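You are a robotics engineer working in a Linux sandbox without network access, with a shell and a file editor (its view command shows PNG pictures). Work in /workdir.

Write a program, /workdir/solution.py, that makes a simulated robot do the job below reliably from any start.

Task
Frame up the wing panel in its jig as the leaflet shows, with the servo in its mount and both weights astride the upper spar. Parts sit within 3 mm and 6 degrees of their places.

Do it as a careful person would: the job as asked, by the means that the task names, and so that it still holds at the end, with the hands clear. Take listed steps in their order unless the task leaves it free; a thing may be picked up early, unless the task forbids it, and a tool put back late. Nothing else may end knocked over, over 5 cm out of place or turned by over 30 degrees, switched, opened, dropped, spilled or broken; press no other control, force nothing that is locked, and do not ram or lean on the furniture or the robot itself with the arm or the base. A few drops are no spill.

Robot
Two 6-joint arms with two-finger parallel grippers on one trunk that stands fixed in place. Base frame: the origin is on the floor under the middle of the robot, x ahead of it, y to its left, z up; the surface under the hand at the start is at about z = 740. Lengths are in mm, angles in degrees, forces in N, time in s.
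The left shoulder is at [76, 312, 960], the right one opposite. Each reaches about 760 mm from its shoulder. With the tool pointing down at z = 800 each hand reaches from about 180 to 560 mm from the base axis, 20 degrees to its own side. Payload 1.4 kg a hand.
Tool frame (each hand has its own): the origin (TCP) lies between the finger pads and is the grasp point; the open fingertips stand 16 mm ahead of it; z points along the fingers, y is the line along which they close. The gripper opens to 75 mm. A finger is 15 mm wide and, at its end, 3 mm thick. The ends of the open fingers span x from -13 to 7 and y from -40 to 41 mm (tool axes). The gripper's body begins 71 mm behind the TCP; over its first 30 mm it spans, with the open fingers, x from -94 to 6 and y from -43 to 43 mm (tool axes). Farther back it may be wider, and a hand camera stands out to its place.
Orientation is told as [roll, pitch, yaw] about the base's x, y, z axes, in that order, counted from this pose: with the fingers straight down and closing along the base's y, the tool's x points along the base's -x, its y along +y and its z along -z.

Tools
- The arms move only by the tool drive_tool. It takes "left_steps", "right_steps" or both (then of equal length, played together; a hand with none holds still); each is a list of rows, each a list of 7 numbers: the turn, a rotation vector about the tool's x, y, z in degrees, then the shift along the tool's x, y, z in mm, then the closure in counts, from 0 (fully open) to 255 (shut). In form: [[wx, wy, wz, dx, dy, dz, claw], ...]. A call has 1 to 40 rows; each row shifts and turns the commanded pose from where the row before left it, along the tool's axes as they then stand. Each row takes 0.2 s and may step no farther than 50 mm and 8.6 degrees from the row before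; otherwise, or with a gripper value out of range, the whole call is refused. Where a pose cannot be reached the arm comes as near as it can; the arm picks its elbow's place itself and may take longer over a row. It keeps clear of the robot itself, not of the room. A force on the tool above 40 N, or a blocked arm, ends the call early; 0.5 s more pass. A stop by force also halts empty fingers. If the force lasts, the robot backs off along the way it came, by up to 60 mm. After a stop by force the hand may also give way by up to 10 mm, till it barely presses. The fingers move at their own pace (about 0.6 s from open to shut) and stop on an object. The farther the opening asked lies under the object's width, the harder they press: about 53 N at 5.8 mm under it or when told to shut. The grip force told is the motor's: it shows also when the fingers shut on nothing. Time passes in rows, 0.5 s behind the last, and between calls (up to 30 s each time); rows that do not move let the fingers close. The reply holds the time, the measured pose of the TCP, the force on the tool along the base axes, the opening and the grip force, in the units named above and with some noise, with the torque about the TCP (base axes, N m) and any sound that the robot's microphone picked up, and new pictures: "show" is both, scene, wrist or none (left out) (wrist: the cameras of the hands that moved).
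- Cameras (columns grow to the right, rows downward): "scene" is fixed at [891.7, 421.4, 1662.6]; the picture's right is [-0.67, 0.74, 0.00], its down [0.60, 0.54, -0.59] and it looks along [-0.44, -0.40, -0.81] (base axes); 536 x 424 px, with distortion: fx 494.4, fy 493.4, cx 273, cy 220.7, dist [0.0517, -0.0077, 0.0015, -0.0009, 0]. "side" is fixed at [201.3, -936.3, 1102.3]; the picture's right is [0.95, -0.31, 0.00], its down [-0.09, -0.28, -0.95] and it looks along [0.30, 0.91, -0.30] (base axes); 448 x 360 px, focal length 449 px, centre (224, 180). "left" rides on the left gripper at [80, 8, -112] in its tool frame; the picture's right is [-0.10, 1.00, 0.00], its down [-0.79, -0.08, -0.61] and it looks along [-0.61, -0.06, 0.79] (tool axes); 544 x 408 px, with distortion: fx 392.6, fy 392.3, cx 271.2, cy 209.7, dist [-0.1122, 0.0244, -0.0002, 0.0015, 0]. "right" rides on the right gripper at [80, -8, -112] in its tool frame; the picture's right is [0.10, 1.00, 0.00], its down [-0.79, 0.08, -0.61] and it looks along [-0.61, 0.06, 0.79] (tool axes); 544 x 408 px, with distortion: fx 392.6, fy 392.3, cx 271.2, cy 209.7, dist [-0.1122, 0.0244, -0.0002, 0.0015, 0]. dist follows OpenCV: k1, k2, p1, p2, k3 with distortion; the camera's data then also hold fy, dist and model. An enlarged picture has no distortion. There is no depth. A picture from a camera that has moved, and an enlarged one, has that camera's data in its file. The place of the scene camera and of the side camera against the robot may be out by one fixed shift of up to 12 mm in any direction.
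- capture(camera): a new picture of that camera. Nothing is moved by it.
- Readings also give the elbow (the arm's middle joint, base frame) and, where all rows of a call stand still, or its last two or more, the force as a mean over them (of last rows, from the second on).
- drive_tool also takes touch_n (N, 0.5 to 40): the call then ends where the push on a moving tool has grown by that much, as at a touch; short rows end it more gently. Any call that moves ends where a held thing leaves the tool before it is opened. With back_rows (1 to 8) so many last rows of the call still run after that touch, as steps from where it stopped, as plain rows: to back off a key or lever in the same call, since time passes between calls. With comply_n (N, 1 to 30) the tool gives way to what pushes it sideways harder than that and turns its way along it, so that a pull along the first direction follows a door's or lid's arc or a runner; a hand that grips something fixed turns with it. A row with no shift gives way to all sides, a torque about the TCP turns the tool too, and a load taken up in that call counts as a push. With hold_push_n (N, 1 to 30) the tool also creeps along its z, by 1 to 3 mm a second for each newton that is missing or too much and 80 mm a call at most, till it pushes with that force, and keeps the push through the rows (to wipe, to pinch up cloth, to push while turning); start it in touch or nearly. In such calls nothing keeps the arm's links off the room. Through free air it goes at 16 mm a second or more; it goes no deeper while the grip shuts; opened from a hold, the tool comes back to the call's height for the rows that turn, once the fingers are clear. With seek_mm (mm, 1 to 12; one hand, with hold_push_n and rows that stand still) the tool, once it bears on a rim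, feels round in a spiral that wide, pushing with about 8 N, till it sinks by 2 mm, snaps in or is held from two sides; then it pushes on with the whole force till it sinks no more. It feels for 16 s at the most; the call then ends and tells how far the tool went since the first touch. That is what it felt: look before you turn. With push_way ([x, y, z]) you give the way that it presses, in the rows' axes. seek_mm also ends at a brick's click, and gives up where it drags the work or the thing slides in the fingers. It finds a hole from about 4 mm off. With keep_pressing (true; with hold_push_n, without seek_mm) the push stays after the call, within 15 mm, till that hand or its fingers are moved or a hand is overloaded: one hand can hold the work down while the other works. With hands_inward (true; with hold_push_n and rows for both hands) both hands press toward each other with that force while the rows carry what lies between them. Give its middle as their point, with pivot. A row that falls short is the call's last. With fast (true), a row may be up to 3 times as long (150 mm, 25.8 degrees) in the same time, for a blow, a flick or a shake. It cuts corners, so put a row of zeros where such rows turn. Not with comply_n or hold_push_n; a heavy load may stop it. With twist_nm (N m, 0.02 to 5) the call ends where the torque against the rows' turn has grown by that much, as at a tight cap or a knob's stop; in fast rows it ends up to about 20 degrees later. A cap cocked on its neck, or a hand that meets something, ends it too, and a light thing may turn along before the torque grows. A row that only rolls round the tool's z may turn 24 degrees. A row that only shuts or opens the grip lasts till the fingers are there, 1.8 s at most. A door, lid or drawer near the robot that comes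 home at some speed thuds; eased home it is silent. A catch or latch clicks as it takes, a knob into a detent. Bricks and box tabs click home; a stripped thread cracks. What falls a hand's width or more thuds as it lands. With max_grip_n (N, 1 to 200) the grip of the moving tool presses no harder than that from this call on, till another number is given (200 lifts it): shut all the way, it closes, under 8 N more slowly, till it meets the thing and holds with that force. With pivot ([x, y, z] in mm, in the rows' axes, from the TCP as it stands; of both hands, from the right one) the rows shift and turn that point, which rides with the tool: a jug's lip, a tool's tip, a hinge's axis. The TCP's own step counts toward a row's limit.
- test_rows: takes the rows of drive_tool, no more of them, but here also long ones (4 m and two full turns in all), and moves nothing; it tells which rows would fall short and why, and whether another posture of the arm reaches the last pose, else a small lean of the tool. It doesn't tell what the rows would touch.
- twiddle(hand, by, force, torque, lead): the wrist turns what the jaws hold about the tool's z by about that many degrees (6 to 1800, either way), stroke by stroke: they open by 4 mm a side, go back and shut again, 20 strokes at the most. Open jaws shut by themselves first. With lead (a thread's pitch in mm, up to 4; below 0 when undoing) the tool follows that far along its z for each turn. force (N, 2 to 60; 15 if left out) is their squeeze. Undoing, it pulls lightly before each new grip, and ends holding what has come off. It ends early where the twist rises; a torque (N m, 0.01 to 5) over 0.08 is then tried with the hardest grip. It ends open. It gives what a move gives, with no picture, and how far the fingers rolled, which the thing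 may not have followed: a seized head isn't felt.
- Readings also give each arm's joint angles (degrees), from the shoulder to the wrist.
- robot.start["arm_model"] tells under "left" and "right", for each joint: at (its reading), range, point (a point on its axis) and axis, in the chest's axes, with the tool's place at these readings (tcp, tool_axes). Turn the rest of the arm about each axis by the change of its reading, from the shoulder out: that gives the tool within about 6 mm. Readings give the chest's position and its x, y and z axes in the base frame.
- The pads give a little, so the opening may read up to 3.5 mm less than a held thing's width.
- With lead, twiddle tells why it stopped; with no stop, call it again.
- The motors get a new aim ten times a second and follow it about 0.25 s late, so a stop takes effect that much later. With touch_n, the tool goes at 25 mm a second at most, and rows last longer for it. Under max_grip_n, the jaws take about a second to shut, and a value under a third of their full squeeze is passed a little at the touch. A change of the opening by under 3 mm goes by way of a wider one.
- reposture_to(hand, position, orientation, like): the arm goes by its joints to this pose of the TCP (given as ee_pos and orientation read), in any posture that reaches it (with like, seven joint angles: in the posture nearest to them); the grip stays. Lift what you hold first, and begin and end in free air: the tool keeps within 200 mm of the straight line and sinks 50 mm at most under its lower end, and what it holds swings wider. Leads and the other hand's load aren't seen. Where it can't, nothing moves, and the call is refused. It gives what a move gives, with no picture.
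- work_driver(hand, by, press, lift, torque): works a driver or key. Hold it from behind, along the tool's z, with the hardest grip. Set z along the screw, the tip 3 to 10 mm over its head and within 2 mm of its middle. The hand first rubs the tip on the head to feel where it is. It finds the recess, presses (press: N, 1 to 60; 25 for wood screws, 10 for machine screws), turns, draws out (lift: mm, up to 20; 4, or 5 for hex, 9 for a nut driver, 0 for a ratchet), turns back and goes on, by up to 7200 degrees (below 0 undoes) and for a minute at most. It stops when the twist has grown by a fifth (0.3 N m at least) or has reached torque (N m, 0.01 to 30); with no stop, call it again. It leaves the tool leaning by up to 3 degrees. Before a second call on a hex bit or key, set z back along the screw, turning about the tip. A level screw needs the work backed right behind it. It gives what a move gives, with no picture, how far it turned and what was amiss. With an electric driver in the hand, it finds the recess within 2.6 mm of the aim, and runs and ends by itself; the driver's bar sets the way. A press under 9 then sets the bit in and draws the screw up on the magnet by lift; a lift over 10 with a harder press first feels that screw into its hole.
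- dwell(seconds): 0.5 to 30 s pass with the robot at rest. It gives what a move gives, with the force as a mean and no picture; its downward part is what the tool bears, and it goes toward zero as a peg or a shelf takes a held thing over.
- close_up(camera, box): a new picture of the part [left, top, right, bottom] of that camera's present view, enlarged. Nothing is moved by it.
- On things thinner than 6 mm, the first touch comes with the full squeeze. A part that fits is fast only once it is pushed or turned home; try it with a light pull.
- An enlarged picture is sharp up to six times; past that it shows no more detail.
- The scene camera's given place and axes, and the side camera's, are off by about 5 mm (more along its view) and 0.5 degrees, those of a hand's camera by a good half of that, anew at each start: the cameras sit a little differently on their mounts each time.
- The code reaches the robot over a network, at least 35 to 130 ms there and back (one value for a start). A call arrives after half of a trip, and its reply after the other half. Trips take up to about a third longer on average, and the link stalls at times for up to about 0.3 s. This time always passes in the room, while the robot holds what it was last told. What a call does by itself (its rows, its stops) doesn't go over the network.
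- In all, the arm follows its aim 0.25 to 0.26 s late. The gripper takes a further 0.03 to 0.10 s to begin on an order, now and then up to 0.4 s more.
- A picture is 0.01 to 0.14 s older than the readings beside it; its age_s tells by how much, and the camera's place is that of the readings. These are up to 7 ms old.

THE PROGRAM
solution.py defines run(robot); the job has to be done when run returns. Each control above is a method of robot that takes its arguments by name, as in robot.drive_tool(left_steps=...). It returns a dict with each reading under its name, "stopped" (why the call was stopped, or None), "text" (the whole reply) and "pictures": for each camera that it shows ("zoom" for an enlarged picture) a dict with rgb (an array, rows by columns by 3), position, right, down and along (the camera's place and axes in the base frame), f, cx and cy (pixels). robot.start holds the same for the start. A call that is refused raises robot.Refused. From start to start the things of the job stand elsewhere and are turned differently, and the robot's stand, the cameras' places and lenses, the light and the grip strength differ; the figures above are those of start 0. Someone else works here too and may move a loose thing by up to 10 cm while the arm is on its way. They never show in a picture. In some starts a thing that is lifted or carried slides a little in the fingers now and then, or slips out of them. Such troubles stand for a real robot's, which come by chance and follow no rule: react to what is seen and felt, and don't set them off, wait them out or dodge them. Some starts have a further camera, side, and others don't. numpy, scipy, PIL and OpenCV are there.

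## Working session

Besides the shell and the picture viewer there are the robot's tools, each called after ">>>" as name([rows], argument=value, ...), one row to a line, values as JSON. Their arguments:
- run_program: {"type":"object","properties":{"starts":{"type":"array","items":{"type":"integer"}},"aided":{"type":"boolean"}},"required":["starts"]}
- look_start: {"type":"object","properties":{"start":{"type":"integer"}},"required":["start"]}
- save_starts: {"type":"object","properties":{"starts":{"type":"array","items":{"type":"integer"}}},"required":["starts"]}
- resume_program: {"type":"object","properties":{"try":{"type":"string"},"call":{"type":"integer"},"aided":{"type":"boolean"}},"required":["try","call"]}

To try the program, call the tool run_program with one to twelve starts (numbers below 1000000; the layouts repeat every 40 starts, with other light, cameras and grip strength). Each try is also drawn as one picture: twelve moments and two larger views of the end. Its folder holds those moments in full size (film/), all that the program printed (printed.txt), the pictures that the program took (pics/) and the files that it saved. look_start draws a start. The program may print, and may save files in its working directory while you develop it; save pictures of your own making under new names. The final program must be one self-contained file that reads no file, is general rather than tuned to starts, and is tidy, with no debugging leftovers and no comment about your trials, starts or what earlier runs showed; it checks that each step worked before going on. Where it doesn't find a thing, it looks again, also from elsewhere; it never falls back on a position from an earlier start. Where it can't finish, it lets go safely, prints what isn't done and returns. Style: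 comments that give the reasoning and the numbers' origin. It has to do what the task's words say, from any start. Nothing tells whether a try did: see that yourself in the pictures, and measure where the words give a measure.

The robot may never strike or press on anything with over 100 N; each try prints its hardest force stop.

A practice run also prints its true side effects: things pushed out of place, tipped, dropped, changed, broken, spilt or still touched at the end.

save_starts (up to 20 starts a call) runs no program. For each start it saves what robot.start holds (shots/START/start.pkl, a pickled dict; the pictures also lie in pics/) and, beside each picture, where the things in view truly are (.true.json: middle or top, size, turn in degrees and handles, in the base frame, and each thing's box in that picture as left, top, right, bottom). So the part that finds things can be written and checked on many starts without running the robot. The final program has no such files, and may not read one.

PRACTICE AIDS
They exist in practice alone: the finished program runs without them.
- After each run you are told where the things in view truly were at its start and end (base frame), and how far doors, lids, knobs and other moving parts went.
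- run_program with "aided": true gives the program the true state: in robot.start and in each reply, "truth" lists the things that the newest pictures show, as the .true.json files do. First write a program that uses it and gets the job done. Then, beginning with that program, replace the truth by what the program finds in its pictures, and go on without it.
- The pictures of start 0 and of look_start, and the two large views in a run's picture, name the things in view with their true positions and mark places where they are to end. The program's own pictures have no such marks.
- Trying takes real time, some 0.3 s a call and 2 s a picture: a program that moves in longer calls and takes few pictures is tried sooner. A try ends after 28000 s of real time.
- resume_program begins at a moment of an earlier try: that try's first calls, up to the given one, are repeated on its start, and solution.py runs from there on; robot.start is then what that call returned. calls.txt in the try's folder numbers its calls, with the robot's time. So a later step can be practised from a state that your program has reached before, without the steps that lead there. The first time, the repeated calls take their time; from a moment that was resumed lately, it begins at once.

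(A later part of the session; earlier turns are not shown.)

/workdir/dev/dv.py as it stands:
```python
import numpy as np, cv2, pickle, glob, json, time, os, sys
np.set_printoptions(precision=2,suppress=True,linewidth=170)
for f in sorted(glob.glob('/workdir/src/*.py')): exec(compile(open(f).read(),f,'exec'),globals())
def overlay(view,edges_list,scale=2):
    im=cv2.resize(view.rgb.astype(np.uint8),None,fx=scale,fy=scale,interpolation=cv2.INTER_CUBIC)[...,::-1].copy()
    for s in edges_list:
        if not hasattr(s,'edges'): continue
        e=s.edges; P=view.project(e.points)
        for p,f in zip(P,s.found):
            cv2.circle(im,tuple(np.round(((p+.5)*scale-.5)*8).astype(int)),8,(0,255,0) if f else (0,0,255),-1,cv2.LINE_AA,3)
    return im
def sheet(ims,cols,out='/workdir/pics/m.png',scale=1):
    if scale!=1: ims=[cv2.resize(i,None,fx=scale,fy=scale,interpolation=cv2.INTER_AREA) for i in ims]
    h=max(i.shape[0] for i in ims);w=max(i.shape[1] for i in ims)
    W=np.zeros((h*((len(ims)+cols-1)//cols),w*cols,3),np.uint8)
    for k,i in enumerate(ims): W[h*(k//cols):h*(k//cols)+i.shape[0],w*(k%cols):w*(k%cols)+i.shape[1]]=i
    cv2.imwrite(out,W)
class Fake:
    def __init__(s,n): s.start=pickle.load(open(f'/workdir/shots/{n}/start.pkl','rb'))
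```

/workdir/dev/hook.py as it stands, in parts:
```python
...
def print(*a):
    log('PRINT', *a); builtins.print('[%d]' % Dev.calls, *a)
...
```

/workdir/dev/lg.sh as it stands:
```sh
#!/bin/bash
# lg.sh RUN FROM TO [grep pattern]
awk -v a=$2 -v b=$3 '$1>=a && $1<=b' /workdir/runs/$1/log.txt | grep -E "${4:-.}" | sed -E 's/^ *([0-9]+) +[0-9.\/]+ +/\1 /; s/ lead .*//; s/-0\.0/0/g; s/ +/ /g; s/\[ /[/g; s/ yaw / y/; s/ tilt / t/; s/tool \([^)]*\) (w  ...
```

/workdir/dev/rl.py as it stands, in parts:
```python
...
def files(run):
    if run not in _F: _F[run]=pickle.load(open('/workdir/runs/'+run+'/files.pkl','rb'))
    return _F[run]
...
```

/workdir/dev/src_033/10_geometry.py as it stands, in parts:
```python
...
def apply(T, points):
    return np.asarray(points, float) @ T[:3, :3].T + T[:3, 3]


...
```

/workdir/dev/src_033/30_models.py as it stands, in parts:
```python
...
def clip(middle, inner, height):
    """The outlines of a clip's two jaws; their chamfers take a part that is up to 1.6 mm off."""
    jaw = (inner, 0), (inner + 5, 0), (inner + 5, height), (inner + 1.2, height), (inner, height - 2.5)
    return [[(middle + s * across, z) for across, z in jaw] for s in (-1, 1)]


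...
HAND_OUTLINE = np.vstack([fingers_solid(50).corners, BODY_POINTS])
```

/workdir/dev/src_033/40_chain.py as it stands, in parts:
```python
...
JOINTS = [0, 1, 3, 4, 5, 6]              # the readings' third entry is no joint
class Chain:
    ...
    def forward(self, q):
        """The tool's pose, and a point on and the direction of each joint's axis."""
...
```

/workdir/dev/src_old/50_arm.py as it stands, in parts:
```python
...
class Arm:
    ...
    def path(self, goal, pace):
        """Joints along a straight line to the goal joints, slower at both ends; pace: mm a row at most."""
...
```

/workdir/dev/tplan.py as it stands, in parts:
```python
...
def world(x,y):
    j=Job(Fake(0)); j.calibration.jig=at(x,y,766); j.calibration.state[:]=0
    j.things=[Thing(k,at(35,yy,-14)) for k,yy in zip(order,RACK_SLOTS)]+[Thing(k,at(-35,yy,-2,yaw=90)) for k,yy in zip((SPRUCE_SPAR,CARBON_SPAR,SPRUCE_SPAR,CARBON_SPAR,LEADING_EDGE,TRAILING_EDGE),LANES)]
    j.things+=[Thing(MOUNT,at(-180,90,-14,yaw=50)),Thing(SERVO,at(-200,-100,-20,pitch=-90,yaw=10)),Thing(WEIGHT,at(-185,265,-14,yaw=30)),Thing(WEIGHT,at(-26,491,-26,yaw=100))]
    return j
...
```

```bash
cd /workdir; cat > dev/t9.py <<'E'
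import sys; sys.path.insert(0,'/workdir/dev')
from tplan import *
import pickle,glob
d=pickle.load(open('/workdir/runs/037_start65/probe.pkl','rb')); j=world(367,-110); ch=j.left.chain
print(ch.points.round())
def feats(q,ch=ch):
    T,pts,ax=ch.forward(q); P=apply(T,HAND_OUTLINE); s=ch.points[0]
    r=np.linalg.norm((P-s)[:,:2],axis=1); i=r.argmin()
    a,b=pts[1],pts[2]; t=np.clip((P-a)@(b-a)/((b-a)@(b-a)),0,1); du=np.linalg.norm(P-a-t[:,None]*(b-a),axis=1); k=du.argmin()
    return r[i],P[i,2],HAND_OUTLINE[i],du[k],t[k],HAND_OUTLINE[k],P[k,2]
def show(tag,q):
    r,z,h,du,t,hk,zk=feats(q); print(tag,np.round(q).astype(int),'axis %.0f z %.0f'%(r,z),h.round().astype(int),'| upper %.0f t %.2f z %.0f'%(du,t,zk),hk.round().astype(int))
for q0,q1,p,q4,q,why,last,g in d['out']:
    if q is not None and g>12 and 'body' in why: show('g%3.0f'%g,q)
for q in [(19,-28,139,48,65,0),(20,-24,142,41,68,9),(25,-33,137,52,76,-2),(5,-31,136,57,61,-12),(9,-28.8,143.2,41.3,66,-13.9),(12.2,-26.7,142.9,39.8,66.5,-10.8)]: show('run ',np.array(q,float))
Q=[]
for dd in sorted(glob.glob('/workdir/runs/03[36]_start*')):
    for c,n,k,r in pickle.load(open(dd+'/files.pkl','rb'))['replies']:
        if n=='drive_tool' and 'out of reach' not in r['text']:
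            s='left' if 'left_steps' in k else 'right'; q=np.array(r[s+'_joint angles'])[JOINTS]
            if q[2]>120: f=feats(q,getattr(j,s).chain); Q.append((f[3],f[0],dd[-2:],c,*q))
Q.sort(); [print(np.round(np.array(x[:2])),x[2:4],np.round(x[4:])) for x in Q[::12][:12]]
E
python3 dev/t9.py
```

```text
[[  60.  300.  919.]
 [  76.  312.  960.]
 [  96.  326. 1223.]
 [ 299.  475. 1212.]
 [ 331.  499. 1138.]
 [ 299.  476. 1103.]]
g 91 [-30 -35 130  85  90 -50] axis 27 z 1030 [ 12 -72 -56] | upper 46 t 0.20 z 1030 [ 12 -72 -56]
g 56 [ 10 -35 138  57  90 -10] axis 13 z 1034 [ 106  -22 -141] | upper 27 t 0.12 z 1001 [ 106  -22 -105]
g 56 [ 10 -35 138  77  90 -10] axis 5 z 1044 [  70  -22 -105] | upper 8 t 0.37 z 1044 [ 106  -22 -105]
g 77 [ 10 -35 136  59  55 -10] axis 16 z 1045 [ 106  -22 -141] | upper 35 t 0.08 z 997 [ 106   22 -105]
g 52 [ 10 -35 148  47 125 -10] axis 19 z 997 [ 106  -22 -141] | upper 21 t 0.14 z 997 [ 106  -22 -141]
g 23 [ 10 -20 138  62  90 -10] axis 23 z 1011 [ 106  -22 -105] | upper 20 t 0.18 z 1011 [ 106  -22 -105]
g 30 [ 10 -20 158  22 125 -10] axis 33 z 928 [ 106  -22 -141] | upper 38 t 0.00 z 928 [ 106  -22 -141]
g 21 [ 10  -5 146  39  90 -10] axis 46 z 935 [ 106  -22 -105] | upper 27 t 0.03 z 971 [ 106  -22 -141]
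g 91 [ 50 -35 130  85  90  30] axis 39 z 1115 [  70   22 -141] | upper 42 t 0.00 z 958 [ 5 28 16]
g 68 [ 50 -35 140  55 125  30] axis 42 z 990 [ 106   22 -123] | upper 29 t 0.00 z 976 [ 106   22 -105]
run  [ 19 -28 139  48  65   0] axis 42 z 1017 [ 106    0 -141] | upper 41 t 0.00 z 978 [ 106   22 -105]
run  [ 20 -24 142  41  68   9] axis 51 z 994 [ 106   22 -141] | upper 43 t 0.07 z 994 [ 106   22 -141]
run  [ 25 -33 137  52  76  -2] axis 32 z 1028 [ 106    0 -141] | upper 43 t 0.06 z 996 [ 106    0 -105]
run  [  5 -31 136  57  61 -12] axis 24 z 1038 [ 106  -22 -141] | upper 38 t 0.09 z 1000 [ 106    0 -105]
run  [  9 -29 143  41  66 -14] axis 46 z 989 [ 106  -22 -141] | upper 35 t 0.00 z 974 [ 106  -22 -123]
run  [ 12 -27 143  40  66 -11] axis 50 z 989 [ 106  -22 -141] | upper 40 t 0.05 z 989 [ 106  -22 -141]
[29. 42.] ('31', 23) [-13. -30. 154.  27.  82. -12.]
[36. 54.] ('69', 711) [ -5.  -7. 143.  43.  88. -12.]
[39. 41.] ('66', 464) [ 19. -28. 139.  48.  65.   0.]
[42. 40.] ('65', 410) [ 18. -32. 140.  46.  71.  -8.]
[43. 43.] ('65', 387) [ 18. -32. 141.  44.  70.  -7.]
[51. 68.] ('21', 448) [ 21.   4. 145.  32.  91. -16.]
[57. 71.] ('69', 424) [ -9. -22. 135.  51.  53. -28.]
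[60. 76.] ('69', 394) [  6. -17. 149.  50.  90. -71.]
[62. 56.] ('66', 1060) [-22. -46. 144.  60.  55. -58.]
[63. 56.] ('66', 718) [-22. -45. 144.  60.  54. -58.]
[77. 95.] ('66', 1119) [ 21.  10. 135.  42.  86.  19.]
[82. 96.] ('69', 725) [ -2.  24. 132.  41.  91.  -7.]
```

```bash
cd /workdir; grep -B1 " test " runs/036_start69/log.txt | grep -v '^--' | awk '{split($2,a,"/"); if ($3=="test") {s+=a[2]-p; n++} p=a[2]} END {print s/n, n}'; dev/lg.sh 036_start69 596 850 "PRINT|TEXT|PLAN|identify|is_home|STEP|test (row|the|left)|miss" | cut -c1-165 | grep -v "no hand can look" | tail -42
```

```text
0.835821 67
719 PRINT the left arm would come too near the robot itself
721 miss 3.5 F 3.6
721 PLAN weight left tip [-1.4 0. 14.2] from (-192.6 373.5 15.6|0.2 16.5 -2.3) to (-148.1 -13.1 15.8|0.0 20.0 45.0) cost 1.9 final False open 42 42
722 miss 4.1 F 1.7
725 miss 4.1 F 1.1
728 miss 3.4 F 0.8
731 miss 4.0 F 1.4
741 PRINT the left arm was held up
745 miss 4.4 F 0.5
749 miss 6.6 F 0.9
752 miss 3.1 F 1.0
754 miss 3.2 F 1.3
762 miss 4.8 F 1.5
763 PLAN weight right tip [0. 1.5 12.4] from (-146.4 -22.0 11.6|0.2 -30.2 134.7) to (-25.0 87.2 43.5|0.0 -30.0 90.0) cost 1.7 final T open 52 52
764 PRINT the left arm was held up
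765 PRINT the weight would not go in
772 miss 5.5 F 1.4
773 STEP 17 weight by the root pics 328
773 PLAN weight left tip [0. 0. 12.] from (-152.9 -15.4 14.1|-0.2 0.2 -45.2) to (-25.0 96.5 46.0|0.0 0.0 -90.0) cost 1.9 final T open 52 52
778 miss 4.2 F 3.7
781 miss 3.5 F 0.5
784 miss 4.7 F 2.3
787 miss 3.8 F 1.1
793 miss 4.6 F 1.0
797 miss 3.6 F 1.1
803 is_home -> T
805 miss 4.9 F 1.3
806 STEP 18 weight by the tip pics 339
806 PLAN weight left tip [-0. -1.9 12.7] from (60.3 495.4 -1.9|-0.2 -39.9 -27.1) to (-25.0 -123.5 42.0|0.0 -40.0 -90.0) cost 2.1 final T open 52 52
807 PRINT the left arm was held up
808 PLAN weight left tip [-0. -1.9 12.7] from (60.3 495.4 -1.9|-0.2 -39.9 -27.1) to (-25.0 -123.5 42.0|0.0 -40.0 -90.0) cost 6.1 final T open 52 52
811 miss 5.1 F 0.9
813 miss 3.4 F 1.9
817 miss 4.5 F 0.5
823 miss 6.5 F 2.1
827 miss 4.6 F 1.5
830 miss 3.1 F 1.7
832 miss 3.7 F 1.7
834 miss 4.6 F 2.2
837 is_home -> T
839 miss 3.3 F 0.6
850 PRINT The panel is framed up.
```

```bash
cd /workdir; grep -h STOPPED runs/036_start3[58]/log.txt | cut -c1-110; dev/lg.sh 036_start33 40 135 "PRINT|PLAN|is_home|STEP|LEVEL|NUDGE|load side|locate" | cut -c1-135 | head -40
```

```text
 204  394.9/748 STOPPED stopped in row 3 (left hand): the force on the tool passed its limit at 40 N (the read
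 100  198.4/361 STOPPED stopped in row 3 (left hand): the force on the tool passed its limit at 40 N (the read
42 locate l spruce spar T 0.98 192 [189|177] (-25.4 0.1 -0.1|0.0 0.1 180.0) 
42 STEP 1 brown rib in slot 1 pics 20
42 PLAN brown rib left tip [-28. 0. 20.] from (1.4 257.0 21.1|0.0 -15.0 0.0) to (-33.6 152.0 35.1|0.0 -15.0 0.0) cost 7.9 final T open 
46 locate l brown rib T 0.67 69 (34.9 256.8 -14.2|-0.7 -0.1 -0.1) 
48 locate l brown rib T 0.57 64 (35.1 256.7 -14.4|-0.4 -0.2 -0.2) 
52 load side T 0.97 144 [140|136] (-1.7 153.9 36.1|0.4 0.4 0.2) slid [0.1 0.4 -0.5] 
58 load side T 0.77 122 [85|77] (-0.3 151.7 -0.3|0.3 0.5 0.1) slid [0.1 -0.3 0.1] 
58 is_home -> T
61 locate r brown rib T 0.76 148 [101|94] (-0.3 152.3 0.1|7.7 -0.1 0.1) 
63 locate l brown rib T 0.84 135 [110|109] (-0.2 152.4 0.1|8.0 0 0.1) 
63 PLAN brown rib left tip [-28. 0. 20.] from (-33.8 147.5 34.8|8.3 -14.9 -2.1) to (-33.6 152.0 35.1|0.0 -15.0 0.0) cost 17.8 final T o
65 locate l brown rib T 0.82 75 (0.0 152.5 0.0|8.6 -0.1 -0.1) 
67 locate l brown rib T 0.81 63 (0.0 152.2 -0.3|7.5 -0.1 -0.2) 
69 locate l brown rib T 0.75 43 (0.2 152.5 -0.4|5.8 -0.3 -0.1) 
71 locate l brown rib T 0.75 47 (0.2 152.6 -0.5|3.2 -0.3 0.0) 
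73 locate l brown rib T 0.83 59 (0.4 152.4 -0.6|2.0 -0.4 0) 
79 load side T 0.93 141 [131|131] (-2.0 154.1 36.5|0.3 0.4 -0.3) slid [0.1 1.1 -1.3] 
85 load side T 0.61 109 [40|36] (1.5 151.8 7.2|-0.2 0.1 0.3) slid [0.4 -0.3 -0. ] 
85 is_home -> False
85 NUDGE
88 load side T 0.55 91 [16|14] (-1.3 151.5 5.4|0 0.1 -0.2) slid [-0.1 -0.1 -0. ] 
88 is_home -> False
88 LEVEL_SPAR
94 load side T 0.54 92 [15|21] (0.8 151.6 5.5|-0.1 -0.2 0.1) slid [-0.1 0.3 0. ] 
94 is_home -> False
94 NUDGE
97 load side T 0.56 94 [20|12] (0.3 151.7 5.2|-0.1 0.1 0.1) slid [0. -0.1 0.1] 
97 is_home -> False
97 LEVEL_SPAR
103 load side T 0.55 94 [18|18] (0.9 151.7 5.5|-0.1 -0.3 0.0) slid [0.1 -0. -0.1] 
103 is_home -> False
103 NUDGE
106 load side T 0.55 92 [16|12] (0 151.5 5.3|-0.1 0.1 0) slid [-0.1 0. -0.1] 
106 is_home -> False
106 LEVEL_SPAR
112 load side T 0.55 92 [18|11] (0.9 151.5 5.6|0 -0.6 0) slid [-0.3 0. 0.1] 
112 is_home -> False
112 NUDGE
115 load side T 0.58 95 [25|15] (0.1 151.8 5.1|0.1 0.3 0.2) slid [0.2 -0.1 0.1] 
115 is_home -> False
```

```bash
cd /workdir; wc -l src/*; cat src/00_head.py src/10_geometry.py src/40_chain.py src/50_arm.py
```

```text
     9 src/00_head.py
    94 src/10_geometry.py
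   431 src/20_vision.py
   116 src/30_models.py
   120 src/35_kinds.py
   139 src/40_chain.py
   276 src/50_arm.py
   341 src/60_cell.py
   310 src/65_finding.py
   198 src/70_planning.py
   168 src/80_handling.py
   190 src/90_job.py
  2392 total
"""Frames up a model wing panel in its jig, in the order of the leaflet."""
from itertools import product

import cv2
import numpy as np
from scipy.optimize import linear_sum_assignment
from scipy.spatial.transform import Rotation


# ======================================================================================
# Poses.  A pose is a 4x4 matrix in mm; a twist is (turn vector in rad, shift in mm).
# ======================================================================================

DEG = np.pi / 180
UP = np.array([0., 0., 1.])
TOOL_DOWN = np.diag([-1., 1., -1.])      # the tool's axes at orientation [0, 0, 0]


def pose(R=None, p=(0, 0, 0)):
    T = np.eye(4)
    if R is not None:
        T[:3, :3] = R
    T[:3, 3] = p
    return T


def at(x=0., y=0., z=0., roll=0., pitch=0., yaw=0.):
    return pose(Rotation.from_euler('xyz', [roll, pitch, yaw], degrees=True).as_matrix(), (x, y, z))


def inv(T):
    return pose(T[:3, :3].T, -T[:3, :3].T @ T[:3, 3])


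def apply(T, points):
    return np.asarray(points, float) @ T[:3, :3].T + T[:3, 3]


def turn(vector):
    return cv2.Rodrigues(np.asarray(vector, float))[0]


def turn_vector(R):
    return Rotation.from_matrix(R).as_rotvec()


def from_twist(t):
    return pose(turn(t[:3]), t[3:])


def to_twist(T):
    return np.r_[turn_vector(T[:3, :3]), T[:3, 3]]


def cross_matrix(v):
    return np.array([[0, -v[2], v[1]], [v[2], 0, -v[0]], [-v[1], v[0], 0]])


def adjoint(T):
    """Carries a twist from the frame T into the frame that T is given in."""
    A = np.zeros((6, 6))
    A[:3, :3] = A[3:, 3:] = T[:3, :3]
    A[3:, :3] = cross_matrix(T[:3, 3]) @ T[:3, :3]
    return A


def spread(degrees, mm):
    """Covariance of a twist from its standard deviations (one number, or one per axis)."""
    return np.diag(np.r_[np.ones(3) * degrees * DEG, np.ones(3) * mm] ** 2)


def carried(T, cov):
    A = adjoint(T)
    return A @ cov @ A.T


def shifted(T, by):
    return pose(T[:3, :3], T[:3, 3] + by)


def swung(T, point, vector):
    """The pose turned about a point by a turn vector."""
    return at(*point) @ pose(turn(vector)) @ at(*-point) @ T


def heading(T):
    return np.degrees(np.arctan2(T[1, 0], T[0, 0]))


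def tilt(T):
    return np.degrees(np.arccos(np.clip(T[2, 2], -1, 1)))


def long_axis(points):
    """The level direction in which points spread most."""
    return np.r_[np.linalg.svd(points[:, :2] - points[:, :2].mean(0), full_matrices=False)[2][0], 0]


def gap(A, B):
    """Distance (mm) and angle (degrees) between two poses."""
    t = to_twist(inv(A) @ B)
    return np.linalg.norm(t[3:]), np.degrees(np.linalg.norm(t[:3]))

# ======================================================================================
# Kinematics, and a filter that learns where the hands truly are from pictures of the jig.
# ======================================================================================

JOINTS = [0, 1, 3, 4, 5, 6]              # the readings' third entry is no joint


class Chain:
    """An arm's kinematics in the base frame, from robot.start['arm_model']; angles in degrees."""

    MASSES = np.array([1.5, 1., .5, .4, .7])      # kg, upper arm to gripper; only ratios matter

    def __init__(self, model, chest):
        self.zero = np.array(model['at'])[JOINTS]
        self.low, self.high = np.array(model['range'])[JOINTS].T
        self.points = np.array(model['point'])[JOINTS] + chest
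        self.axes = np.array(model['axis'])[JOINTS]
        self.axes /= np.linalg.norm(self.axes, axis=1, keepdims=True)
        self.tool = pose(Rotation.from_matrix(np.array(model['tool_axes']).T).as_matrix(), model['tcp'] + chest)

    def forward(self, q):
        """The tool's pose, and a point on and the direction of each joint's axis."""
        R, p = np.eye(3), np.zeros(3)
        points, axes = np.zeros((6, 3)), np.zeros((6, 3))
        for i, (point, axis) in enumerate(zip(self.points, self.axes)):
            points[i], axes[i] = R @ point + p, R @ axis
            R = R @ turn(axis * (q[i] - self.zero[i]) * DEG)
            p = points[i] - R @ point
        return pose(R, p) @ self.tool, points, axes

    def pose(self, q):
        return self.forward(q)[0]

    def jacobian(self, q):
        """The tool's pose and its twist (in its own frame) per degree of each joint."""
        T, points, axes = self.forward(q)
        R = T[:3, :3]
        return T, np.vstack([(axes @ R).T, (np.cross(axes, T[:3, 3] - points) @ R).T]) * DEG

    def torques(self, q):
        """Gravity's torque on each joint in N m; the joints give way in proportion to it."""
        T, points, axes = self.forward(q)
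        middles = np.vstack([(points[1:4] + points[2:5]) / 2, points[5], apply(T, (-44, 0, -95))])
        torques = np.zeros(6)
        for j in range(1, 5):
            moment = self.MASSES[j - 1:] @ (middles[j - 1:] - points[j])
            torques[j] = (axes[j, 1] * moment[0] - axes[j, 0] * moment[1]) * 9.81e-3
        return torques

    def guess(self, T):
        """An elbow-up posture that faces the pose, to start the solver from."""
        q = np.array([self.zero[0], 30., 85., 60., 90., 0.])
        wrist = apply(T, (-44, 0, -165)) - self.points[0]
        now = self.points[3] - self.points[0]
        q[0] += self.axes[0, 2] * np.degrees(np.arctan2(wrist[1], wrist[0]) - np.arctan2(now[1], now[0]))
        left = self.pose(q)[:3, :3].T @ T[:3, :3]
        sense = (self.tool[:3, :3].T @ self.axes[5])[2]
        q[5] = np.sign(sense) * np.degrees(np.arctan2(left[1, 0] - left[0, 1], left[0, 0] + left[1, 1]))
        return q

    def solve(self, T, q=None):
        """The joints that come nearest to a pose, and how far off (mm) that leaves the tool."""
        q = self.guess(T) if q is None else np.array(q, float)
        lever = np.array([200., 200., 200., 1., 1., 1.])
        for _ in range(25):
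            now, J = self.jacobian(q)
            miss, J = to_twist(inv(now) @ T) * lever, J * lever[:, None]
            if np.linalg.norm(miss) < .005:
                break
            step = np.linalg.solve(J.T @ J + .002 * np.eye(6), J.T @ miss)
            q = np.clip(q + step * min(1, 20 / max(abs(step).max(), 1e-9)), self.low, self.high)
            q[2] = max(q[2], 18)           # the elbow is straight at 14 degrees
        return q, np.linalg.norm(miss)

    def ease(self, q):
        """Degrees left to the nearest joint limit or to a nearly straight elbow."""
        return min((q - self.low).min(), (self.high - q).min(), (q[2] - 28) / 2)


class Calibration:
    """Kalman filter for the jig's place and each arm's errors.

    true joint = reading + offset + flex * gravity torque + slack.  Slack stands for play and
    whatever else the model lacks: it is forgotten as the joints move on.  The camera sits on
    the hand with an error of its own.
    """

    OFFSET, FLEX, SLACK, MOUNT = (np.arange(6) + 6 * k for k in range(4))
    SLACK_DEGREES = np.array([.15, .15, .2, .2, .12, .12])

    def __init__(self):
        self.jig = at(470, -85, 766)       # in the base frame; the search begins in the middle of the arms' reach
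        self.first = {'left': 6, 'right': 30}
        # Sizes of the errors: from the robot's description; flex in degrees per N m, as fitted.
        arm = np.r_[1.5, 1.5, 2., 2., 2., 2.5, 1e-3, .1, .15, .4, .6, 1e-3, self.SLACK_DEGREES,
                    [.35 * DEG] * 3, [2.] * 3]
        self.cov = np.diag(np.r_[.05 * DEG, .05 * DEG, 3 * DEG, 50, 60, 2, arm, arm] ** 2)
        self.state = np.zeros(54)
        for first in self.first.values():
            self.state[first + self.FLEX] = 0, .05, .4, .45, .8, 0

    def part(self, side, which):
        return self.state[self.first[side] + which]

    def true_joints(self, side, chain, q):
        return (q + self.part(side, self.OFFSET) + self.part(side, self.SLACK)
                + self.part(side, self.FLEX) * chain.torques(q))

    def drift(self, side, travel):
        """Lets the slack fade after the joints have moved by so many degrees."""
        i = self.first[side] + self.SLACK
        keep = np.exp(-travel / 25 - .25 * min(travel, 1.))
        self.state[i] *= keep
        self.cov[i] *= keep
        self.cov[:, i] *= keep
        self.cov[i, i] += (1 - keep ** 2) * self.SLACK_DEGREES ** 2

    def camera(self, side, chain, mount, q):
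        """The camera's pose in the jig's frame, and its twist per unit of the state."""
        tool, J = chain.jacobian(self.true_joints(side, chain, q))
        mount = mount @ from_twist(self.part(side, self.MOUNT))
        T, J = inv(self.jig) @ tool @ mount, adjoint(inv(mount)) @ J
        H, first = np.zeros((6, 54)), self.first[side]
        H[:, :6] = -adjoint(inv(T))
        H[:, first + self.OFFSET] = H[:, first + self.SLACK] = J
        H[:, first + self.FLEX] = J * chain.torques(q)
        H[:, first + self.MOUNT] = np.eye(6)
        return T, H

    def update(self, H, miss, information):
        """Takes in a measured twist; its information matrix may be singular."""
        gain = self.cov @ H.T @ np.linalg.solve(np.eye(6) + information @ H @ self.cov @ H.T, information)
        self.state += gain @ miss
        self.cov -= gain @ H @ self.cov
        self.cov = (self.cov + self.cov.T) / 2
        self.jig = self.jig @ from_twist(self.state[:6])
        self.state[:6] = 0


# ======================================================================================
# Moving.  Friction acts joint by joint, so the arms are steered in joint space.
# ======================================================================================

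SAFE_Z = 60.                             # 15 mm over the tallest thing in the finished panel
# x, y, z and yaw of the idle hand, best first.  The later ones serve where the jig stands close to the robot.
PARKING = (-150, 400, 170, 43), (-110, 400, 170, 45), (-70, 380, 150, 48), (-150, 370, 170, 35)


class Trouble(Exception):
    """A step did not go as planned."""


class Missing(Trouble):
    """A step cannot be done, so trying again is no use."""


class Unreachable(Trouble):
    """A pose is out of reach; nothing has moved."""


def chest_gap(tool):
    """How far a hand with this pose in the base frame stays from the robot's chest."""
    x, _, z = apply(tool, HAND_OUTLINE).T
    return np.maximum(x - CHEST_FRONT, z - CHEST_TOP).min()


def over_leaflet(points):
    """The least height of points over the leaflet, which leans back on its stand behind the jig."""
    x, y, z = points.T
    return np.where(abs(y) < 250, z - TABLE_Z - 2.4 * (x - 185), 1e3).min()


def row_between(A, B, share=1.):
    """Turn (degrees) and shift for a share of the way between two poses, as finely as the robot takes them."""
    step = to_twist(inv(A) @ B) * share
    return [*(step[:3] / DEG).round(2).tolist(), *step[3:].round(1).tolist()]


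class Arm:
    """One arm.  Poses given to it are true poses of the tool in the jig's frame."""

    LAG = np.array([.12, .5, .25, .25, .2, .12])   # degrees by which friction makes a joint trail its aim
    STIFFNESS = np.array([80., 80., 80., 10., 10., 10.]) * DEG      # N m a degree, from pressing on the bench

    def __init__(self, robot, side, calibration):
        start = robot.start
        self.robot, self.side, self.calibration = robot, side, calibration
        self.sign = 1 if side == 'left' else -1      # of y on this arm's side
        self.chain = Chain(start['arm_model'][side], np.array([0., 0., start['chest position'][2]]).round())
        self.q = np.array(start[side + '_joint angles'])[JOINTS]
        self.aim = self.note(start)        # the commanded pose, from which the next row steps
        self.aimed = self.q.copy()
        self.leads = np.array([-self.LAG, self.LAG])      # of the aim over each joint, falling and rising
        self.lens = start['pictures'][side]
        self.mount = inv(self.aim) @ View(self.lens).told
        self.claw, self.load, self.move, self.parked = 0, None, None, False

    def note(self, reply):
        read = at(*reply[self.side + '_ee_pos'], *reply[self.side + '_orientation']) @ pose(TOOL_DOWN)
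        q = self.chain.solve(read, np.array(reply[self.side + '_joint angles'])[JOINTS])[0]
        self.calibration.drift(self.side, abs(q - self.q).max())
        self.q, self.opening, self.squeeze = q, reply[self.side + '_gripper_width'], reply[self.side + '_grip_force']
        self.force = np.linalg.norm(reply[self.side + '_ft_force'])
        return read

    def tool(self, q=None):
        q = self.calibration.true_joints(self.side, self.chain, self.q if q is None else q)
        return inv(self.calibration.jig) @ self.chain.pose(q)

    def camera_mount(self):
        return self.mount @ from_twist(self.calibration.part(self.side, Calibration.MOUNT))

    def joints_for(self, T, near=None):
        """The readings at which the tool truly has this pose, or None if it is out of reach."""
        q, miss = self.chain.solve(self.calibration.jig @ T, near)
        if miss > .2:
            return None
        reading = q
        for _ in range(2):
            reading = reading + q - self.calibration.true_joints(self.side, self.chain, reading)
        return reading

    def ease(self, T):
        """Degrees to spare at this pose, with 2.5 mm from the robot's chest counting as one.

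        It is below zero if the pose is out of reach, or by the wall, the leaflet or the parked arm.
        """
        in_base, points = self.calibration.jig @ T, apply(T, BODY_POINTS)
        barred = (np.linalg.norm(in_base[:3, 3] - self.chain.points[1]) > 740 or points[:, 1].max() > TABLE_Y[1] - 15
                  or over_leaflet(points) < 0 or T[1, 3] * self.sign < -250)
        q = None if barred else self.joints_for(T)
        if q is None:
            return -9.
        return min(self.chain.ease(q), chest_gap(in_base) / 2.5, chest_gap(self.chain.pose(q)) / 2.5)

    def headroom(self, T, floor=SAFE_Z, load=None):
        """By how much the hand and its load pass over the floor, the robot's chest and the leaflet."""
        points = apply(T, HAND_OUTLINE if load is None else np.vstack([HAND_OUTLINE, load]))
        x, _, z = apply(self.calibration.jig, points).T
        over_chest = np.where(x < CHEST_FRONT + 12, z - CHEST_TOP - 40, 1e3)
        return min(points[:, 2].min() - floor, over_chest.min(), over_leaflet(points))

    def lift(self, T):
        """How far the pose must be lifted for travelling with the present load."""
        load = None if self.load is None else apply(self.load.T, self.load.kind.outline)
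        return max(0, -self.headroom(T, load=load))

    def raised(self, T):
        """The pose at the height of travel.  The wrist bends less far up there, so the tool may have to lean out."""
        outward = T[:3, 3] - apply(inv(self.calibration.jig), self.chain.points[0])
        axis = np.cross(outward, UP) / np.linalg.norm(outward[:2])
        for lean in range(0, 31, 3):
            leaning = swung(T, T[:3, 3], axis * lean * DEG)
            leaning = shifted(leaning, self.lift(leaning) * UP)
            if self.joints_for(leaning) is not None:
                return leaning
        raise Unreachable(f'the {self.side} arm cannot reach {T[:3, 3].round()}')

    def play(self, aims, claw=None, **options):
        """Drives through joint aims, one row each; claw: one count, or one for each aim."""
        self.parked, rows = False, []
        for q, self.claw in zip(aims, np.broadcast_to(self.claw if claw is None else claw, len(aims))):
            T = self.chain.pose(q)
            distance, angle = gap(self.aim, T)
            for left in range(int(max(distance / 48, angle / 8)) + 1, 0, -1):      # a row's limits
                row = row_between(self.aim, T, 1 / left)
                self.aim = self.aim @ pose(turn(np.array(row[:3]) * DEG), row[3:])
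                rows.append(row + [int(self.claw)])
        self.aimed = np.array(aims[-1])
        for first in range(0, len(rows), 40):
            reply = self.robot.drive_tool(**{self.side + '_steps': rows[first:first + 40]}, **options)
            self.note(reply)
            if reply['stopped']:
                self.forget_aim()
                raise Trouble(f'the {self.side} arm stopped short: {reply["stopped"]}')

    def forget_aim(self):
        """What the robot has not played is lost from its command, which then stands about where the tool is."""
        self.aimed = self.q + np.clip(self.aimed - self.q, *self.leads)
        self.aim = self.chain.pose(self.aimed)

    def by_chest(self, q):
        return chest_gap(self.chain.pose(q)) < 50

    def try_out(self, aims):
        """Asks the robot whether it would play these aims in full."""
        poses = [self.aim] + [self.chain.pose(q) for q in aims[::-1][::len(aims) // 40 + 1][::-1]]
        rows = [row_between(A, B) + [int(self.claw)] for A, B in zip(poses, poses[1:])]
        if 'hand would fall short' in self.robot.test_rows(**{self.side + '_steps': rows})['text']:
            raise Unreachable(f'the {self.side} arm would come too near the robot itself')

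    def strain(self, q, force):
        """Degrees by which the aims must lie beyond the joints to bear the load and push with a force (N).

        The wrist is far softer than the arm, so merely aiming deeper would also push sideways.
        """
        T, J = self.chain.jacobian(q)
        force = force + UP * 9.81 * (self.load.kind.kg if self.load else 0)
        return force @ T[:3, :3] @ (J[3:] - cross_matrix(FINGERTIP[:3, 3]) @ J[:3]) / DEG / 1e3 / self.STIFFNESS

    def follow(self, path, claw=None, free=True, forces=None):
        """Plays a path with each joint's aim led by its friction lag; in free air it learns these leads."""
        aims, where, turned = [], self.q.copy(), self.q.copy()
        lead, sense = np.clip(self.aimed - self.q - self.strain(self.q, 0), *self.leads), np.zeros(6)
        for q, force in zip(path, np.zeros(len(path)) if forces is None else forces):
            moves = abs(q - where) > .05
            turned = np.where(moves & (np.sign(q - where) != sense), where, turned)
            sense, where = np.where(moves, np.sign(q - where), sense), np.where(moves, q, where)
            lead = np.choose(sense.astype(int) + 1, (self.leads[0], lead, self.leads[1]))
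            aims.append(where + lead + self.strain(q, force))
        if free and self.by_chest(aims[-1]):
            self.try_out(aims)
        self.play(aims, claw)
        if free and self.load is not None and self.load.kind.kg:       # a weight swings on for a second
            self.play(aims[-1:] * 3)
        # Friction leaves the tool 5 mm short, and more in stiff joints, where it also shows in the force.
        if free and gap(self.chain.pose(where), self.chain.pose(self.q))[0] > 8 + .4 * min(self.force, 10):
            if self.force < 7:             # with nothing in the way, the robot has held it back
                self.forget_aim()
            raise Trouble(f'the {self.side} arm was held up')
        if free:                           # a stop scatters by 0.15 degrees, so each one counts for a fifth
            miss = np.clip(where - self.q, -.5, .5) * (abs(where - turned) > .3)
            self.leads += miss * np.where(np.array([[-1], [1]]) == sense, .2, .07)
            self.leads.sort(0)

    def line(self, start, T, pace):
        """Joints from the start joints along a straight line to a pose; pace: mm a row."""
        A, path = self.tool(start), [start]
        twist, rows = to_twist(inv(A) @ T), int(gap(A, T)[0] / pace) + 1
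        for share in np.arange(1, rows + 1) / rows:
            path.append(self.joints_for(A @ from_twist(twist * share), path[-1]))
            if path[-1] is None:
                raise Unreachable(f'the {self.side} arm cannot reach {T[:3, 3].round()}')
        return path[1:]

    def crossing(self, start, goal, pace):
        """Joints for the way between two raised postures.

        The tool turns as the joints do, which keeps them in range.  Its point goes in a straight
        line, under an arch where the hand or its load needs one.
        """
        A, B = self.tool(start), self.tool(goal)
        distance, angle = gap(A, B)
        rows = int(np.ceil(max(distance / pace, max(angle, abs(goal - start).max()) / 5) * 1.5 + .5))
        shares = .5 - .5 * np.cos(np.pi * np.arange(1, rows) / rows)
        joints = [start + (goal - start) * share for share in shares]
        poses = [pose(self.tool(q)[:3, :3], A[:3, 3] + (B - A)[:3, 3] * share) for q, share in zip(joints, shares)]
        lifts = [self.lift(T) for T in poses]
        arch = [max(lift - 15 * abs(i - k) for k, lift in enumerate(lifts)) for i in range(len(lifts))]
        on_line = [self.joints_for(shifted(T, UP * lift), q) for T, lift, q in zip(poses, arch, joints)]
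        return [q if found is None else found for q, found in zip(joints, on_line)] + [goal]

    def travel(self, T, opening=None):
        """Straight up, across, and straight down to the pose."""
        top, here = self.joints_for(self.raised(T)), self.tool()
        lift = self.lift(here)
        path = self.line(self.q, shifted(here, min(lift, 12) * UP), 3)      # gently out of a clip or from between parts
        path += self.line(path[-1], self.raised(here), 12) if lift > 12 else []
        clear = len(path)                  # the fingers change their opening only from here on
        path += self.crossing(path[-1], top, 40 if self.load is None else 30)
        across = len(path)
        path += self.line(top, shifted(T, 4 * UP), 10) if self.lift(T) > 4 else []
        path += self.line(path[-1], T, 2.1)
        claws = [self.claw] * clear + [self.claw_for(opening)] * (len(path) - clear)
        if self.by_chest(path[-1]) and len(path) > across + 1:      # the way down is tried with the fingers set
            self.follow(path[:across], claws[:across])
            path, claws = path[across:], claws[across:]
        self.follow(path, claws)

    def slide(self, T, pace=3., opening=None, free=True):
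        """A short, straight and slow move."""
        self.follow(self.line(self.q, T, pace), self.claw_for(opening), free)

    def back_off(self):
        self.follow(self.route([shifted(self.tool(), 15 * UP), shifted(self.tool(), 30 * UP)], 4))

    def route(self, poses, pace):
        """Joints along straight lines through poses."""
        path = [self.q]
        for T in poses:
            path += self.line(path[-1], T, pace)
        return path[1:]

    def claw_for(self, opening):
        """The gripper's counts for an opening, as measured; None keeps it as it is."""
        if opening is None:
            return self.claw
        return int(round(np.interp(opening, (0, 12.3, 28, 51.1, 75), (255, 215, 160, 80, 0))))

    def rest(self, claw, **options):
        """Moves the fingers only.  With each aim in the middle of its friction band, the hand does not creep."""
        self.play([self.q + self.leads.mean(0)] * 3, claw, **options)

    def grip(self, newtons):
        try:
            self.rest(255, max_grip_n=newtons)
        except Trouble:                    # the first touch on a thin part is hard, and may stop the fingers
            self.rest(255, max_grip_n=newtons)

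    def release(self, opening):
        self.load = None
        self.rest(self.claw_for(opening))
        if self.opening > opening + 2:     # the fingers swing wide at first, and may be late in coming back
            self.rest(self.claw)
        if self.opening > opening + 2 and self.squeeze > 3:      # on their way back they have shut on a clip
            self.rest(self.claw_for(self.opening + 6))

    def park(self):
        """Out of the other arm's way, with the camera looking between the open fingers at the jig from the side."""
        if not self.parked:
            poses = [at(x, y * self.sign, z, 0, -40, -yaw * self.sign) @ pose(TOOL_DOWN) for x, y, z, yaw in PARKING]
            self.travel(max(poses, key=lambda T: min(self.ease(T), 5)), 75 if self.load is None else None)
            self.parked = True
```

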